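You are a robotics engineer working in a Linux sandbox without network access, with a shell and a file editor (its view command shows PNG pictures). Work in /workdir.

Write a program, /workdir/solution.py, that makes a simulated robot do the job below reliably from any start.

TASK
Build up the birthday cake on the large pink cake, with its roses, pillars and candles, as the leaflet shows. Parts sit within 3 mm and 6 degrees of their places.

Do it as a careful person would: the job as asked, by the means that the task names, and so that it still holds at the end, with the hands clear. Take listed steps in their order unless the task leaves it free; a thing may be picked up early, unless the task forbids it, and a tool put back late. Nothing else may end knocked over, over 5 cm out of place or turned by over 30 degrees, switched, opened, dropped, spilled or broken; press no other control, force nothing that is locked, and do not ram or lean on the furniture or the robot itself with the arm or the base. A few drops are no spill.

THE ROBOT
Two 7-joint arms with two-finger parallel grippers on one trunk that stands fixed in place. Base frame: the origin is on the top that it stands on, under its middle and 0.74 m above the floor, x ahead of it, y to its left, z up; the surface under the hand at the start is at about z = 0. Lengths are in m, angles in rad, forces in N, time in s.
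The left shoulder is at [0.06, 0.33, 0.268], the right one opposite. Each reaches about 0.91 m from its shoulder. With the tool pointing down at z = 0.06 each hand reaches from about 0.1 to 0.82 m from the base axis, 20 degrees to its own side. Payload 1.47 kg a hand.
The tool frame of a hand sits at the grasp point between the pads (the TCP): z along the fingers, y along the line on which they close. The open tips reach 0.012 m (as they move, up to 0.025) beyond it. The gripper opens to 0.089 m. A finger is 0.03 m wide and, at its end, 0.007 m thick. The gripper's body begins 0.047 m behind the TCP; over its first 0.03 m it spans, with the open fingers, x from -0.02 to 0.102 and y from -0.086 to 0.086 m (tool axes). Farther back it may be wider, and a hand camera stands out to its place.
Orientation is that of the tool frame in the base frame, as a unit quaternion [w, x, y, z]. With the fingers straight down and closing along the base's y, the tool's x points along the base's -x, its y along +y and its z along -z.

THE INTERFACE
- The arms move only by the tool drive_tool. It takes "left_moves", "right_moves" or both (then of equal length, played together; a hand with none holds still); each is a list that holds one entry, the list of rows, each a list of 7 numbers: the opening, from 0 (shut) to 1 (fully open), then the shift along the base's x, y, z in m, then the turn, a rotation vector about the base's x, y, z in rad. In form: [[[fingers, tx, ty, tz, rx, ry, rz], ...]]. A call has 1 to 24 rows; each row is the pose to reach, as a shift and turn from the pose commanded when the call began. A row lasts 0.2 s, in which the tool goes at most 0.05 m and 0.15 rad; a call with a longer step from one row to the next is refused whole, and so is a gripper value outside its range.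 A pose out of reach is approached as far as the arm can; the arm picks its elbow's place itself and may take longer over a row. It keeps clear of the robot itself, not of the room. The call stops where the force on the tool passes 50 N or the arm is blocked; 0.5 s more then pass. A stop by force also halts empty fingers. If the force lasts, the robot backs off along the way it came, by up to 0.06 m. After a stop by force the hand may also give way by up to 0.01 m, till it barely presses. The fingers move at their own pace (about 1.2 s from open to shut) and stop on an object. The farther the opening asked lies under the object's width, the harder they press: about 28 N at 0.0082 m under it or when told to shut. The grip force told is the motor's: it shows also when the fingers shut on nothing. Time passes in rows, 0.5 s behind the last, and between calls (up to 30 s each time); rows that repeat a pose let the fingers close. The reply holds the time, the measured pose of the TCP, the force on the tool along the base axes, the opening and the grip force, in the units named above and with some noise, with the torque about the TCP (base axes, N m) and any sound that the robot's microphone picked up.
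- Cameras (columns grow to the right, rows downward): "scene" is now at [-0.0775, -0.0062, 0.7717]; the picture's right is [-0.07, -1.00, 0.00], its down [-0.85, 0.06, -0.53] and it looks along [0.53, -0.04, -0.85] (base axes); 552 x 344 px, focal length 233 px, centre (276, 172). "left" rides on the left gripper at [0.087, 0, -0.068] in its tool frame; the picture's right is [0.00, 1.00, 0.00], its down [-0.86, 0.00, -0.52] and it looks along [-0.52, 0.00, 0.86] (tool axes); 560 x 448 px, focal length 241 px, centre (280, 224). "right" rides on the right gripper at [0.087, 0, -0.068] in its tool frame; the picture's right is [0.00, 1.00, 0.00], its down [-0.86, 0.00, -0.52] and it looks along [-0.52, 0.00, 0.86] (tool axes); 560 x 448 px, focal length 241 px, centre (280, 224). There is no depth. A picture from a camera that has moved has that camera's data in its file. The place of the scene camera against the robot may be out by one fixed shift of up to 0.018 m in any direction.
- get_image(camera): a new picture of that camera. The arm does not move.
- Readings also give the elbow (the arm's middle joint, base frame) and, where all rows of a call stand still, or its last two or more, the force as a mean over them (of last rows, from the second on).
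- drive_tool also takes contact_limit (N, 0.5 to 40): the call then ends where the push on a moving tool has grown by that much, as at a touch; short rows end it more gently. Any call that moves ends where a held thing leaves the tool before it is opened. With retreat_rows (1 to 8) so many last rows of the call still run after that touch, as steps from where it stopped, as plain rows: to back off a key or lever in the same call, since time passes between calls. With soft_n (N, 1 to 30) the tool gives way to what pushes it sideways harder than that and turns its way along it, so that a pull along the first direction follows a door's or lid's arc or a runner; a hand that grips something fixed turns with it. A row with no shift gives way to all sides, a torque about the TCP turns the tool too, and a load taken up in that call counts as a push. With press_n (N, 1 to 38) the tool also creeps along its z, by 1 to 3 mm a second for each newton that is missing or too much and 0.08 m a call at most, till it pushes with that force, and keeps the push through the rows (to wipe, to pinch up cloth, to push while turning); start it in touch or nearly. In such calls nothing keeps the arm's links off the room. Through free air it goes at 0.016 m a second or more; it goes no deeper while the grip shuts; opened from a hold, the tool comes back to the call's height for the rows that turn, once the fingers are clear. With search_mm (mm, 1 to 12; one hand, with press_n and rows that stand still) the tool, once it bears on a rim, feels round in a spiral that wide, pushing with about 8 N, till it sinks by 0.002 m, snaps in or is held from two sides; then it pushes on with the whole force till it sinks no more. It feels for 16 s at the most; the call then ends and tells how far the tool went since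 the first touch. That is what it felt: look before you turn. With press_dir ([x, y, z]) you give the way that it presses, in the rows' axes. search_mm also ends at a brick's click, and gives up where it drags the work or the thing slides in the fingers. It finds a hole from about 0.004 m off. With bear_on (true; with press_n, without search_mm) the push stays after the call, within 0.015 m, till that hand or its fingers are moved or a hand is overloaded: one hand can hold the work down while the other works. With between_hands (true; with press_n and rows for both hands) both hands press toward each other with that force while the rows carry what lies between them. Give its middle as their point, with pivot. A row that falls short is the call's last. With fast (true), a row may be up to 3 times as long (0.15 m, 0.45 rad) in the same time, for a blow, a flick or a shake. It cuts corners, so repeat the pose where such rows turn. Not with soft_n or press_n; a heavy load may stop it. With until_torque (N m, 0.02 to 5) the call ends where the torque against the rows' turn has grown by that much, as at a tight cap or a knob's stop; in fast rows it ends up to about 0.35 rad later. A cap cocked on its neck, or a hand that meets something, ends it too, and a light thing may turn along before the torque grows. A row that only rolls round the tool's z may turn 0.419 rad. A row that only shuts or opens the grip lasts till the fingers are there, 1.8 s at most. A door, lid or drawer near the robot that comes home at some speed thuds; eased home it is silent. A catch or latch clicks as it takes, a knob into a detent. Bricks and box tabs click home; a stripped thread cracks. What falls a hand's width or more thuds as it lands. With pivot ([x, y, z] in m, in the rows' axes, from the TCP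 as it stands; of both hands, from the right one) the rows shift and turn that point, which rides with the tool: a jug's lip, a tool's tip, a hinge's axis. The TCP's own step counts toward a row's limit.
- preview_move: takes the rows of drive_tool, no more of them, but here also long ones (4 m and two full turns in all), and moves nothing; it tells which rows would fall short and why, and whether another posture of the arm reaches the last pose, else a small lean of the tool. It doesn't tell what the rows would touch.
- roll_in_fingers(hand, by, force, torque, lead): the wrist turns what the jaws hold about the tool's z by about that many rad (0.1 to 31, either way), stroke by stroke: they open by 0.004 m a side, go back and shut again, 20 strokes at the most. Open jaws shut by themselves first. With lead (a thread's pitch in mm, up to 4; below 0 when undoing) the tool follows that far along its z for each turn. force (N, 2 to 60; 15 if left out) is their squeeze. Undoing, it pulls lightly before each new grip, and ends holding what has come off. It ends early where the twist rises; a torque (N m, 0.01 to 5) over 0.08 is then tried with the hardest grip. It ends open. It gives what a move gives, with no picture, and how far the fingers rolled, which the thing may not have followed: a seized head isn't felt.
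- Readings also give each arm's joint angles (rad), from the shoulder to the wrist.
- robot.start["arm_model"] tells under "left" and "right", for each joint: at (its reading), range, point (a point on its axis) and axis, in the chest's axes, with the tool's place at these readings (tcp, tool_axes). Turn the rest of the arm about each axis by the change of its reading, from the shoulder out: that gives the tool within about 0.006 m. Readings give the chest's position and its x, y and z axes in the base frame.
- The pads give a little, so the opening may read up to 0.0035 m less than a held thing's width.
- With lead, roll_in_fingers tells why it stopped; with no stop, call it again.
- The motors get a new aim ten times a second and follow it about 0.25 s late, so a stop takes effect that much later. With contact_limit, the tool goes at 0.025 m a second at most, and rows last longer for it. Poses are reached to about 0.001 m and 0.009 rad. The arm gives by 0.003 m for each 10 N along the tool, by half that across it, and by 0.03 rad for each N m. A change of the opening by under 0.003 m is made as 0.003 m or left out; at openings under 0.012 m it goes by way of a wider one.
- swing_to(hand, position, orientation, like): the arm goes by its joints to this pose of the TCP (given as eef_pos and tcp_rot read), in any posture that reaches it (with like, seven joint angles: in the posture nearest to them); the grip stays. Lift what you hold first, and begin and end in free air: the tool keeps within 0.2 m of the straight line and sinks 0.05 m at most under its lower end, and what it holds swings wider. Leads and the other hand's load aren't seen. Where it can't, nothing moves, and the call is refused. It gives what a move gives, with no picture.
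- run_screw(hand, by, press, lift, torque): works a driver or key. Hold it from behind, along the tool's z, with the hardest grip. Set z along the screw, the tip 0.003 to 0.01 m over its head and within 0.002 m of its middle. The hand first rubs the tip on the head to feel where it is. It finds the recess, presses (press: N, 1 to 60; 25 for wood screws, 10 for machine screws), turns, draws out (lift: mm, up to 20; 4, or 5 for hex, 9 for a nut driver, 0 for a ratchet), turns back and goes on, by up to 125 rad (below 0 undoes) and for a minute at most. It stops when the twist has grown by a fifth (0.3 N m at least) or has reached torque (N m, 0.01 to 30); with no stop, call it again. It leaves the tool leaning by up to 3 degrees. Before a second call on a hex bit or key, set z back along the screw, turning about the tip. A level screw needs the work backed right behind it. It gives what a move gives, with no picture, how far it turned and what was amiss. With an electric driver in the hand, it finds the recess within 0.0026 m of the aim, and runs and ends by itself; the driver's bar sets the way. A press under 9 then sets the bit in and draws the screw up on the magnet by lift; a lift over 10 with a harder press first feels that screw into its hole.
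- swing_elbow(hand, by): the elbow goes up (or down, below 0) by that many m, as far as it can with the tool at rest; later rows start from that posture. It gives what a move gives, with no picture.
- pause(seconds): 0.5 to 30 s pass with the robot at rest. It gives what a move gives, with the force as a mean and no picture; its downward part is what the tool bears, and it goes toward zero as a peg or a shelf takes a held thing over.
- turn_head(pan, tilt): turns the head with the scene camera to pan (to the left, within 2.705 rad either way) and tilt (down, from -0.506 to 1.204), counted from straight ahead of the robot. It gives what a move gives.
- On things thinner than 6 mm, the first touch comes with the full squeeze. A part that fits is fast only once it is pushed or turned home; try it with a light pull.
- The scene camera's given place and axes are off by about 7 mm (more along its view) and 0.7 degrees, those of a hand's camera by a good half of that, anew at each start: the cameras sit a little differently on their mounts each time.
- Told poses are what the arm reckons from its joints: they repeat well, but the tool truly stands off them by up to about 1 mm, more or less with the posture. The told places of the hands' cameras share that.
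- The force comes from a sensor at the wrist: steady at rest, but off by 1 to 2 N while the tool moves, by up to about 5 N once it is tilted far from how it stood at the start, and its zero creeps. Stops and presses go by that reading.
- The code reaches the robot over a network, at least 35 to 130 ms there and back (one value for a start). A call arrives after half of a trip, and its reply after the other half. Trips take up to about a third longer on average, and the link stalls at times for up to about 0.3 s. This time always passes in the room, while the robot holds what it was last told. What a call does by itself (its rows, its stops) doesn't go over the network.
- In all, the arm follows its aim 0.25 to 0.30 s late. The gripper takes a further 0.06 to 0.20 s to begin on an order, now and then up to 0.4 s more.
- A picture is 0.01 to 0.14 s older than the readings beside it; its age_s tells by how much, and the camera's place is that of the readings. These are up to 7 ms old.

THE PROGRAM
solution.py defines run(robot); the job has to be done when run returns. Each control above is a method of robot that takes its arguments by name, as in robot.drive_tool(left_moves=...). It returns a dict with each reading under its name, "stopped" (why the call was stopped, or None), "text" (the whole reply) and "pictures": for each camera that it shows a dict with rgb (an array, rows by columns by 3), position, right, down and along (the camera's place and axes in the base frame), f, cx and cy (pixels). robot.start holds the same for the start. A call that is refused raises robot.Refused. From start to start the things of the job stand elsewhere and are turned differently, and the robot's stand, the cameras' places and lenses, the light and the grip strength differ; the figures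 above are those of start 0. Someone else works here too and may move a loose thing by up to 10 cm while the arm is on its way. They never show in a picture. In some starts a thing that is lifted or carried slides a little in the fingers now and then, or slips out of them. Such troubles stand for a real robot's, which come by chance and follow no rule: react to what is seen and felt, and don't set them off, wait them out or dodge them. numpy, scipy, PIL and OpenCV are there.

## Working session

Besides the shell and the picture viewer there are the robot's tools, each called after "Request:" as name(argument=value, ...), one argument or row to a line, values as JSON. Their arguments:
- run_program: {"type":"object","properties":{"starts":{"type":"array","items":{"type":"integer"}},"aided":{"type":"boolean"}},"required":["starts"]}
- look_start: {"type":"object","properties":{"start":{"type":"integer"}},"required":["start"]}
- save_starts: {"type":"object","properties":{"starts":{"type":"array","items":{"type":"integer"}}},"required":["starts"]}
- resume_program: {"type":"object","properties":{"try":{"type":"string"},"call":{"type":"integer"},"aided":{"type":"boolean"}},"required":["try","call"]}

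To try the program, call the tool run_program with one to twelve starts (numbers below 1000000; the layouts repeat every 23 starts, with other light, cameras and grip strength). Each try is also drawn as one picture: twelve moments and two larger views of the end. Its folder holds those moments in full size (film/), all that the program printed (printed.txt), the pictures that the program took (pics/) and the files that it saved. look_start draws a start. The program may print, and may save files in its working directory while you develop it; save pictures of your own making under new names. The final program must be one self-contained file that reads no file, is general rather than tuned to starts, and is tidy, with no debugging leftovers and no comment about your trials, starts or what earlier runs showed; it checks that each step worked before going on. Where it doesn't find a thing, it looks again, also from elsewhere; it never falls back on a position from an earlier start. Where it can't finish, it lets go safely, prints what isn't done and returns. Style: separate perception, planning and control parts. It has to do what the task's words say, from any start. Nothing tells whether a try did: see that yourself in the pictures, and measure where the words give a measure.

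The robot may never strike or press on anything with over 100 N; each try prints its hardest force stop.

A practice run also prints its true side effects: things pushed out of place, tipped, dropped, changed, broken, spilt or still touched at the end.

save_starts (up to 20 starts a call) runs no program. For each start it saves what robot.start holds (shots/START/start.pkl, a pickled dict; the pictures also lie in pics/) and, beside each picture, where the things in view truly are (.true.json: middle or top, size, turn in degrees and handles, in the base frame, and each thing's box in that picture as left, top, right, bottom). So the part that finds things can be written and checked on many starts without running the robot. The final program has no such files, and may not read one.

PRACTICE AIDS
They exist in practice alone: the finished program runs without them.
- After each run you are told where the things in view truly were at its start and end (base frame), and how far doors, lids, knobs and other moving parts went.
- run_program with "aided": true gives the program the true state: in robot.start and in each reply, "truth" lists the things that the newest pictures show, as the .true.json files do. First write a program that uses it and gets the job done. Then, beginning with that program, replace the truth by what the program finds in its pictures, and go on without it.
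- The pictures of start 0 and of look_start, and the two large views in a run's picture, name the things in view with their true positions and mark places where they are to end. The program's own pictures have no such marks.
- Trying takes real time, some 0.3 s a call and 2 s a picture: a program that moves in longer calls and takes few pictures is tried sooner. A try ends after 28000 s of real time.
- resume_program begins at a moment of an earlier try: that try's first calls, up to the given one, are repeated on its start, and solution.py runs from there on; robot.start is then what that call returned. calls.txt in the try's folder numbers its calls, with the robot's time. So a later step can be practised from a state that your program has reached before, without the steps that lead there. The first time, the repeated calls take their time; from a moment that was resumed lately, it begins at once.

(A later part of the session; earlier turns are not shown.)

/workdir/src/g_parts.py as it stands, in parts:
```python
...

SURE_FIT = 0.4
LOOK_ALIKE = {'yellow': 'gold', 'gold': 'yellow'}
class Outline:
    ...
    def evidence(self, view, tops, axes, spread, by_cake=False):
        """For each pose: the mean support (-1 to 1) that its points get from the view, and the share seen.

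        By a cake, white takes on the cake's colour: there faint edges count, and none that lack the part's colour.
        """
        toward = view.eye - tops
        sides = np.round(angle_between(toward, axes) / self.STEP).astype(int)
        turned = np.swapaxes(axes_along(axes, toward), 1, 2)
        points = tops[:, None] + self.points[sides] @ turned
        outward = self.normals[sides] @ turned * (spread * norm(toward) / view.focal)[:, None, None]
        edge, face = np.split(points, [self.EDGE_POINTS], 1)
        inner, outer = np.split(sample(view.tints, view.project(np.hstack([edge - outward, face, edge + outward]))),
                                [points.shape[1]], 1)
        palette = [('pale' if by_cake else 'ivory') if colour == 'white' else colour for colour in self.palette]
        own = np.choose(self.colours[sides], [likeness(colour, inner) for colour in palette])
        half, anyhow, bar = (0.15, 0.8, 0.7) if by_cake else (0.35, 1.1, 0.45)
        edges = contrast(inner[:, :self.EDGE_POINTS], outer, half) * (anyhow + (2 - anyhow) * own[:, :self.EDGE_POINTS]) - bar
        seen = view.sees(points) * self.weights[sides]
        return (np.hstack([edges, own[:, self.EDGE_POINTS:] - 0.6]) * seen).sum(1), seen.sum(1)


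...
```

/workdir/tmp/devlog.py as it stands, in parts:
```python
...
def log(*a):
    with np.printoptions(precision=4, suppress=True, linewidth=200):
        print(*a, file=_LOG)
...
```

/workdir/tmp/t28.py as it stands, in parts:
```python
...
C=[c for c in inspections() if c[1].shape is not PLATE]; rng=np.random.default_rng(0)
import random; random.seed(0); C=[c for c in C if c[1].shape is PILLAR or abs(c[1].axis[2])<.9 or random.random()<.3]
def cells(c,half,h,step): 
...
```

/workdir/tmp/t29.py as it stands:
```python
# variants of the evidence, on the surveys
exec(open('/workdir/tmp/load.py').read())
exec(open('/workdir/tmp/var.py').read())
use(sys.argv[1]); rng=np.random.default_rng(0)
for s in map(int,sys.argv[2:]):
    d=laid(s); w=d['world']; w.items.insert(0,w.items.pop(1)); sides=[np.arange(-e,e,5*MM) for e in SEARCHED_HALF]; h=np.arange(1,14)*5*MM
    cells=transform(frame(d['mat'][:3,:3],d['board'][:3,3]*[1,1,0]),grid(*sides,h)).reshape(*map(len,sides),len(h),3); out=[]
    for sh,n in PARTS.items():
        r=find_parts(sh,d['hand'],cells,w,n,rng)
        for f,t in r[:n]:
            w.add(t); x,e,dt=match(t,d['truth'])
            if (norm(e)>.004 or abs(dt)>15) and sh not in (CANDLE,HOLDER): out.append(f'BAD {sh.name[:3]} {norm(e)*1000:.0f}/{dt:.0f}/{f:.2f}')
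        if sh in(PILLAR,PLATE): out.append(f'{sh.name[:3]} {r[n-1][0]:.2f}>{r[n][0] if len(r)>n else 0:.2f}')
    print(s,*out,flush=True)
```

```bash
cd /workdir && sed -i 's/else (0.35, 1.1, 0.45)/else FAR/; s/^SURE_FIT = 0.4/SURE_FIT = 0.4; FAR = (0.35, 1.1, 0.45)/' src/g_parts.py && cat > tmp/var.py <<'E'
def use(var):
    global FAR
    if var!='-': FAR=eval(var)
E
sed -i "s/random.random()<.3/random.random()<.0/" tmp/t28.py; export OMP_NUM_THREADS=1; (python3 tmp/t28.py 0.2,1.1,0.6 0.15,0.8,0.7 0.2,1.3,0.6 > tmp/o1.txt 2>&1 & python3 tmp/t29.py 0.2,1.1,0.6 0 1 2 3 4 6 7 9 11 13 18 19 > tmp/o2.txt 2>&1; wait); cat tmp/o1.txt tmp/o2.txt
```

```text
0.2,1.1,0.6 74 {'red rose': [0.62, 0.67, 0.7], 'yellow rose': [0.57, 0.59, 0.66], 'pillar': [0.18, 0.3, 0.5]} err [0.74 1.15] false [0.   0.02 0.05 0.07] 13.19:94y:3/-16/0.57 14.19:79y:2/-16/0.59
0.15,0.8,0.7 74 {'red rose': [0.6, 0.65, 0.67], 'yellow rose': [0.53, 0.55, 0.63], 'pillar': [0.12, 0.29, 0.49]} err [0.75 1.07] false [0.02 0.04 0.08 0.24] 14.19:79y:2/-16/0.53
0.2,1.3,0.6 74 {'red rose': [0.62, 0.67, 0.7], 'yellow rose': [0.6, 0.61, 0.67], 'pillar': [0.22, 0.32, 0.5]} err [0.74 1.19] false [0.03 0.04 0.12 0.22] 13.19:94y:3/-16/0.60 14.19:79y:2/-16/0.61
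0 pla 0.70>0.15 pil 0.54>0.37
1 pla 0.72>0.07 pil 0.53>0.24
2 pla 0.71>0.28 BAD red 14/47/0.58 pil 0.58>0.36
3 pla 0.73>0.09 pil 0.53>0.24
4 pla 0.72>0.27 pil 0.59>0.20
6 pla 0.73>0.12 pil 0.60>0.45
7 pla 0.71>0.17 pil 0.53>0.22
9 pla 0.75>0.32 BAD pil 8/13/0.63 BAD pil 4/-14/0.61 pil 0.61>0.27
11 pla 0.68>0.12 pil 0.58>0.23
13 pla 0.71>0.10 BAD yel 9/29/0.59 pil 0.66>0.30
18 pla 0.70>0.19 BAD yel 2/20/0.58 pil 0.60>0.31
19 pla 0.73>0.11 BAD yel 14/74/0.55 pil 0.62>0.23
```

```bash
cd /workdir && cat > tmp/lg.sh <<'E'
# usage: lg.sh run from to
awk -v a=$2 -v b=$3 '/^   #/{n=substr($1,2)+0} n>=a && n<=b' /workdir/runs/$1/log.txt | grep -vE ' pause | get_image |^\* found' | sed -E 's/ q=\[[^]]*\]//g;s/rt=[0-9]* cpu=[0-9.]* t=[0-9.]* *//;s/drive_tool/drv/;s/contact_limit/cl/;s/ +/ /g;s/stopped in row ([0-9]+).*changed by/r\1/;s/swing_to (left|right) err=[^]]*\] dq=[0-9.]*/sw \1/' | cut -c1-${4:-150}
E
bash tmp/lg.sh 014_start4 127 141; echo; bash tmp/lg.sh 014_start4 330 357 | grep -vE 'sw |drv (left|right) n=[1-5] '; echo;  bash tmp/lg.sh 014_start1 84 127 | grep -E 'held|STOP|plan|serves'
```

```text
 #127 drv left n=4 d=[ 0.2 0.2 -34.1] p=[0.4982, 0.1335, 0.1489] F=[-0.5, -1.0, -0.5] w=0.0216
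 #130 sw right p=[0.4641, 0.0594, 0.1232] F=[-0.3, 0.0, 0.4] w=0.0889
* offset left 129 [-1.7 0.8 4.3] 0.04 d=0.11 el=2
* offset right 132 [0.2 0.2 0. ] 0.55 d=0.15 el=40
* held at [0.493 0.122 0.123] err [0.9 0.5 0.3] tilt 22/23 fit 0.43 moved [-1.3 -2.7 -3.2] 22.4
 #133 drv left n=2 d=[ 0. 0. 45.] p=[0.498, 0.1336, 0.1939] F=[-0.4, -0.9, -0.6] w=0.0216
* serves False l b92 t3 w30 c0.2
* serves True l b92 t3 w30 c0.3
 #134 sw left p=[0.3325, 0.433, 0.0904] F=[0.1, 0.3, -0.4] w=0.0216
 #135 sw left p=[0.3036, 0.5094, 0.0782] F=[0.3, 0.2, 0.0] w=0.0216
 #137 drv left n=2 d=[ -0.8 0.6 -30.1] p=[0.3019, 0.5103, 0.0479] F=[0.2, 0.0, 0.0] w=0.0216
 #138 drv cl=3.0 left n=9 d=[ 0.8 -0.4 -15.8] p=[0.303, 0.5101, 0.0332] F=[0.2, -0.1, 0.1] w=0.0216 STOPPED r9 as much as was asked; the commanded pos
 #139 drv left n=1 d=[0. 0. 0.] p=[0.3029, 0.5101, 0.0331] F=[0.0, 0.0, -0.01] w=0.0302
 #140 drv left n=3 d=[ 0. 0. 15.] p=[0.3028, 0.51, 0.0482] F=[0.3, 0.5, 0.2] w=0.0302
 #141 drv left n=2 d=[-0.1 -0.1 29.9] p=[0.3022, 0.5099, 0.077] F=[0.2, -0.1, 0.1] w=0.0299
== STATE 141 red rose 6 t=223.2 rt=569
* inspect yellow rose at [ 0.591 -0.066 0.021] err [-0.1 0.1 -0.2] tilt 90/90

* offset left 332 [-0.1 -0.2 -0.1] 0.6 d=0.17 el=73
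* offset right 335 [ 0.4 -0.1 -0.3] 0.54 d=0.18 el=31
* held at [0.49 0.196 0.123] err [-0.3 0.4 -0.6] tilt 3/1 fit 0.66 moved [-0.1 -0.5 -0.4] 3.1
 #338 drv cl=3.0 left n=14 d=[ 0.2 -0. -9.6] p=[0.4909, 0.2032, 0.1308] F=[0.0, 0.8, 0.4] w=0.0212 STOPPED r10 as much as was asked; the commanded pos
* offset left 341 [-0.4 -0.2 -0.1] 0.58 d=0.17 el=75
* offset right 344 [ 0.3 -0. -0.2] 0.53 d=0.18 el=31
* held at [0.489 0.193 0.125] err [ 0.5 0.4 -0.9] tilt 1/3 fit 0.68 moved [ 0. 0.3 -0.2] 0.3
 #347 drv cl=3.0 left n=14 d=[ -0.3 -0.3 -10.3] p=[0.4903, 0.2024, 0.1314] F=[-0.1, 0.4, 0.4] w=0.0212 STOPPED r11 as much as was asked; the commanded
* offset left 350 [-0.4 0. 0. ] 0.61 d=0.17 el=75
* offset right 353 [ 0.3 -0. -0.1] 0.54 d=0.18 el=31
* held at [0.49 0.194 0.126] err [-0.2 1.1 0.1] tilt 1/3 fit 0.68 moved [-0.6 -0.2 0.2] 0.9
 #356 drv cl=3.0 left n=15 d=[ -0.3 0.3 -10.6] p=[0.4901, 0.203, 0.1283] F=[0.1, 1.0, -0.7] w=0.0212 STOPPED r14 as much as was asked; the commanded p

* serves True r b130 t15 w30 c1.0
 #92 drv cl=3.0 right n=10 d=[ -0.1 0.3 -16.4] p=[0.2954, -0.1329, 0.0385] F=[0.1, -0.4, 0.4] w=0.0058 STOPPED r10 as much as was asked; the commanded
* plan red rose l b80 t10 w36 c4.3 > l b80 t80 w30 c5.6
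* held at [ 0.538 -0.001 0.125] err [-0.5 1.1 -1. ] tilt 2/0 fit 0.64 moved [0.1 1.3 0.4] 2.3
 #123 drv cl=3.0 left n=15 d=[ -0.2 0.1 -10.6] p=[0.5504, 0.0091, 0.1227] F=[-0.2, 0.8, 1.7] w=0.0221 STOPPED r10 as much as was asked; the commanded 
```

```bash
cd /workdir && bash tmp/lg.sh 014_start4 622 682 | grep -E 'held|STOP|plan|offset|TROUBLE|sw right'; echo; bash tmp/lg.sh 014_start6 355 368 ; echo;  bash tmp/lg.sh 014_start6 497 562 | grep -vE 'drv (left|right) n=[1-5] '
```

```text
* plan yellow rose l b80 t10 w36 c2.6 > l b80 t80 w30 c4.7
 #642 sw right p=[0.4692, -0.0518, 0.3693] F=[-0.3, -0.9, 1.2] w=0.0889
 #643 sw right p=[0.4744, 0.0364, 0.2184] F=[-0.4, -0.8, 0.3] w=0.0889
* offset left 641 [-0. 0. -0.2] 0.2 d=0.11 el=-8
* offset right 645 [ 0. -0.1 -0. ] 0.62 d=0.28 el=37
* held at [0.359 0.121 0.126] err [-0.1 1.5 0.9] tilt 2/0 fit 0.44 moved [-0. 0.3 -0.2] 2.1
 #648 drv cl=3.0 left n=15 d=[ -0.1 -0.4 -10.6] p=[0.3649, 0.1016, 0.125] F=[0.3, -0.7, 0.0] w=0.022 STOPPED r8 as much as was asked; the commanded po
* offset left 651 [ 0.2 -0. 0.6] 0.21 d=0.11 el=-6
* held at [0.359 0.119 0.125] err [-0.9 2.1 -0.2] tilt 0/2 fit 0.46 moved [-0.3 0.5 -0.5] 0.1
 #654 drv cl=3.0 left n=14 d=[ 0.5 0.5 -10.1] p=[0.3652, 0.0997, 0.1255] F=[0.9, -2.1, 2.6] w=0.022 STOPPED r10 as much as was asked; the commanded po
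* offset left 657 [-0.9 -0.2 0. ] 0.21 d=0.11 el=-6
* held at [0.361 0.119 0.125] err [-0.5 2.6 0.4] tilt 0/2 fit 0.47 moved [0.2 0.1 0.2] 0.4
 #660 drv cl=3.0 left n=14 d=[ -0.2 0.4 -10.3] p=[0.3648, 0.0986, 0.1267] F=[0.6, -1.6, -0.3] w=0.022 STOPPED r7 as much as was asked; the commanded p
* offset left 663 [-1.9 -0.4 -1.6] 0.2 d=0.11 el=-6
!! TROUBLE Lost a large cake is missing
* offset left 666 [-0.1 -0. 0. ] 0.2 d=0.11 el=-6
!! TROUBLE Lost a large cake is missing
* offset left 669 [-1.9 -0.3 -1.6] 0.2 d=0.11 el=-6
!! TROUBLE Lost a large cake is missing
* offset left 672 [-0.2 -0. -0.1] 0.22 d=0.11 el=-6
* held at [0.359 0.119 0.126] err [-1.1 2.7 0.7] tilt 0/2 fit 0.47 moved [-0. 0.1 0.1] 0.2
 #675 drv cl=3.0 left n=15 d=[ -1. 0.2 -10.7] p=[0.364, 0.0988, 0.1269] F=[0.6, -1.8, 0.1] w=0.022 STOPPED r7 as much as was asked; the commanded pose
* offset left 678 [-1.9 -0.3 -1.5] 0.21 d=0.11 el=-6
* held at [0.36 0.119 0.126] err [-1.1 1.8 1.5] tilt 1/2 fit 0.47 moved [0.2 0. 1.2] 0.4
 #681 drv cl=3.0 left n=15 d=[ -0.2 -0. -10.6] p=[0.3622, 0.101, 0.1255] F=[1.6, -1.2, 0.0] w=0.022 STOPPED r8 as much as was asked; the commanded pos

 #355 drv right n=3 d=[ 0. 0. 15.] p=[0.544, 0.1445, 0.1521] F=[0.7, 0.1, 0.2] w=0.0312 {'hardest press of base, trunk or arm so far': '45 N'}
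 #356 drv right n=3 d=[ 0.5 -0.2 52.7] p=[0.5453, 0.1438, 0.2048] F=[0.2, 0.3, 0.4] w=0.0312 {'hardest press of base, trunk or arm so far': '45 N'}
* offset right 358 [ 0.3 -0.6 -0. ] 0.61 d=0.24 el=86
* offset left 359 [ 0.1 0. -0.1] 0.34 d=0.15 el=32
* height 0.8 0.54
* SEATED pillar at [0.549 0.163 0.101] err [ 0.9 -0.1 -0.1] tilt 0/0
== STATE 359 pillar 3 t=544.0 rt=1302
* inspect pillar at [ 0.489 -0.128 0.022] err [ 0.4 -0.6 0.8] tilt 90/91
 #360 sw right p=[0.501, -0.2413, 0.2502] F=[0.6, 0.6, 0.1] w=0.0312 {'hardest press of base, trunk or arm so far': '45 N'}
 #361 sw left p=[0.5066, 0.0839, 0.1793] F=[-0.4, -0.4, -1.0] w=0.0304 {'hardest press of base, trunk or arm so far': '45 N'}
 #362 sw left p=[0.4507, -0.0503, 0.0853] F=[-0.2, -1.1, -0.6] w=0.0304 {'hardest press of base, trunk or arm so far': '45 N'}
 #365 sw right p=[0.443, -0.1888, 0.1051] F=[0.4, 0.7, 0.4] w=0.0312 {'hardest press of base, trunk or arm so far': '45 N'}
* MOVED cake leaflet [ 0.203 -0.012 0.133] [ 0.205 -0.008 0.133] 0 None
* -> at [ 0.489 -0.127 0.022] err [-0.1 -0.1 0.8] tilt 90/91 [364, 367]
* plan pillar l b-80 t10 w38 c1.7 > l b-80 t80 w32 c3.1
 #368 drv left n=1 d=[0. 0. 0.] p=[0.4508, -0.0507, 0.0853] F=[-0.31, -0.5, -0.84] w=0.0372 {'hardest press of base, trunk or arm so far': '45 N'}

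 #498 sw right p=[0.5073, -0.0664, 0.1599] F=[0.4, 0.5, 0.0] w=0.0312 {'hardest press of base, trunk or arm so far': '45 N'}
* -> at [ 0.505 -0.04 0.029] err [-0.1 -0.3 -0.7] tilt 0/0 [497, 500]
* plan plate l b0 t0 w27 c0.3 > l b0 t0 w21 c0.3
 #502 sw right p=[0.5014, -0.2402, 0.2499] F=[0.2, 0.5, 0.2] w=0.0312 {'hardest press of base, trunk or arm so far': '45 N'}
 #503 sw left p=[0.5045, -0.0408, 0.1116] F=[-0.2, -0.7, -1.1] w=0.0272 {'hardest press of base, trunk or arm so far': '45 N'}
* check at [ 0.505 -0.04 0.029] err [-0.3 -0.2 -1. ] tilt 0/0 505
 #507 drv cl=4.0 left n=8 d=[ 0.2 -0. -22.3] p=[0.5049, -0.04, 0.056] F=[-0.1, -0.57, -1.01] w=0.0272 {'hardest press of base, trunk or arm so far': '
 #509 drv cl=14.0 left n=4 d=[ 0. 0. 15.] p=[0.5051, -0.0397, 0.0714] F=[-0.1, -0.7, -1.6] w=0.012 {'hardest press of base, trunk or arm so far': '45 
 #512 drv left n=22 d=[ 13.2 229.4 102.8] p=[0.518, 0.1893, 0.2048] F=[-0.2, -0.6, -1.1] w=0.0 STOPPED stopped in row 22 (left hand): the held thing l
!! TROUBLE Lost a plate is missing
 #514 sw left p=[0.5223, 0.1457, 0.235] F=[-0.2, -0.8, -1.1] w=0.0 {'hardest press of base, trunk or arm so far': '45 N'}
* MOVED separator plate [ 0.505 -0.04 0.03 ] [0.363 0.117 0.025] 10 None
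 #517 sw left p=[0.3991, 0.1296, 0.2374] F=[-0.1, -0.7, -1.2] w=0.0 {'hardest press of base, trunk or arm so far': '45 N'}
 #520 sw left p=[0.5519, 0.365, 0.2] F=[-0.7, -0.9, -1.2] w=0.0 {'hardest press of base, trunk or arm so far': '45 N'}
== STATE 522 plate 1 t=778.1 rt=1818
* inspect plate at [0.363 0.117 0.025] err [ 0.4 -0.2 0. ] tilt 13/10
 #523 sw left p=[0.3861, 0.225, 0.1456] F=[-0.1, -0.8, -1.1] w=0.0 {'hardest press of base, trunk or arm so far': '45 N'}
 #526 sw left p=[0.3895, 0.0825, 0.1528] F=[-0.3, -0.7, -1.0] w=0.0 {'hardest press of base, trunk or arm so far': '45 N'}
* -> at [0.363 0.118 0.024] err [ 0.4 1.2 -0.5] tilt 10/10 [525, 528]
* plan plate l b10 t1 w27 c0.4 > l b10 t10 w21 c0.4
 #530 sw left p=[0.3528, 0.1168, 0.1071] F=[-0.3, -0.7, -1.1] w=0.0268 {'hardest press of base, trunk or arm so far': '45 N'}
* check at [0.363 0.118 0.024] err [ 0.3 1. -0.7] tilt 11/10 532
 #534 drv cl=4.0 left n=8 d=[ 0.7 -1.3 -21.7] p=[0.3522, 0.1152, 0.0512] F=[-0.5, -0.66, -1.21] w=0.0268 {'hardest press of base, trunk or arm so far'
 #536 drv cl=14.0 left n=3 d=[ 0. 0. 15.] p=[0.3523, 0.1159, 0.067] F=[-0.1, -0.9, -1.7] w=0.012 {'hardest press of base, trunk or arm so far': '45 N'
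 #539 sw left p=[0.3527, 0.0388, 0.2598] F=[-0.3, -0.8, -1.7] w=0.012 {'hardest press of base, trunk or arm so far': '45 N'}
 #540 sw left p=[0.5116, 0.1883, 0.2302] F=[-0.4, -0.8, -1.7] w=0.012 {'hardest press of base, trunk or arm so far': '45 N'}
* MOVED separator plate [0.363 0.117 0.025] [0.519 0.19 0.177] 1 None
 #544 sw right p=[0.4687, 0.0897, 0.2083] F=[0.6, 0.8, 0.7] w=0.0312 {'hardest press of base, trunk or arm so far': '45 N'}
* offset left 543 [-1.7 0.5 1.2] 0.36 d=0.15 el=52
* offset right 546 [-0.2 0.1 0.5] 0.11 d=0.17 el=14
* held at [0.517 0.19 0.174] err [-2.1 -0.2 -2.6] tilt 1/1 fit 0.31 moved [-1.9 0.4 -2.3] 0.8
* feet 0.14 9.890308463919393
* MOVED separator plate [0.519 0.19 0.177] [0.517 0.189 0.179] 1 None
 #550 sw right p=[0.4657, 0.0898, 0.2073] F=[0.4, 0.6, 0.4] w=0.0312 {'hardest press of base, trunk or arm so far': '45 N'}
* offset left 549 [ 0. 0.5 -0. ] 0.32 d=0.16 el=53
* offset right 552 [1.8 0.6 0.5] 0.13 d=0.17 el=14
* held at [0.515 0.189 0.177] err [-1.5 0.3 -1.9] tilt 1/1 fit 0.37 moved [ 0.1 -0.5 0.8] 0.8
* feet 0.23 3.470961329085224
 #555 drv cl=3.0 left n=9 d=[ 0.1 -0.8 -6.1] p=[0.5113, 0.1903, 0.1837] F=[-0.3, -0.6, -1.5] w=0.012 {'hardest press of base, trunk or arm so far': '4
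 #556 drv cl=14.0 left n=7 d=[ 0. 0. -6.3] p=[0.511, 0.1902, 0.1771] F=[-0.18, -0.76, -1.63] w=0.012 {'hardest press of base, trunk or arm so far': '4
* pressed, short -0.3
* MOVED separator plate [0.517 0.189 0.179] [0.516 0.192 0.148] 0 None
* offset left 561 [ 0.7 0.3 -0.5] 0.21 d=0.18 el=57
* offset right 562 [1.2 0.6 0.9] 0.14 d=0.17 el=14
* height 0.3 0.43
* SEATED plate at [0.517 0.19 0.147] err [ 0.5 -1.7 -0.6] tilt 0/0
== STATE 562 small cake 1 t=830.2 rt=1919
Traceback (most recent call last):
 File "solution.py", line 2288, in run
 try: b.build()
 ~~~~~~~^^
 File "solution.py", line 1984, in build
 self.complete(step)
 ~~~~~~~~~~~~~^^^^^^
 File "solution.py", line 1997, in complete
 self.advance(free)
 ~~~~~~~~~~~~^^^^^^
 File "solution.py", line 2229, in g
 r=f(*a,**k)
 File "solution.py", line 2012, in advance
 thing, pick, put = self.choose(seats)
 ~~~~~~~~~~~^^^^^^^
 File "solution.py", line 2228, in g
 if before: before(*a,**k)
 ~~~~~~^^^^^^^^
 File "solution.py", line 2286, in guard
 if seat[0].shape is SMALL_CAKE: raise Stop()
 ^^^^^^^^^^^^
<run_path>.Stop
```

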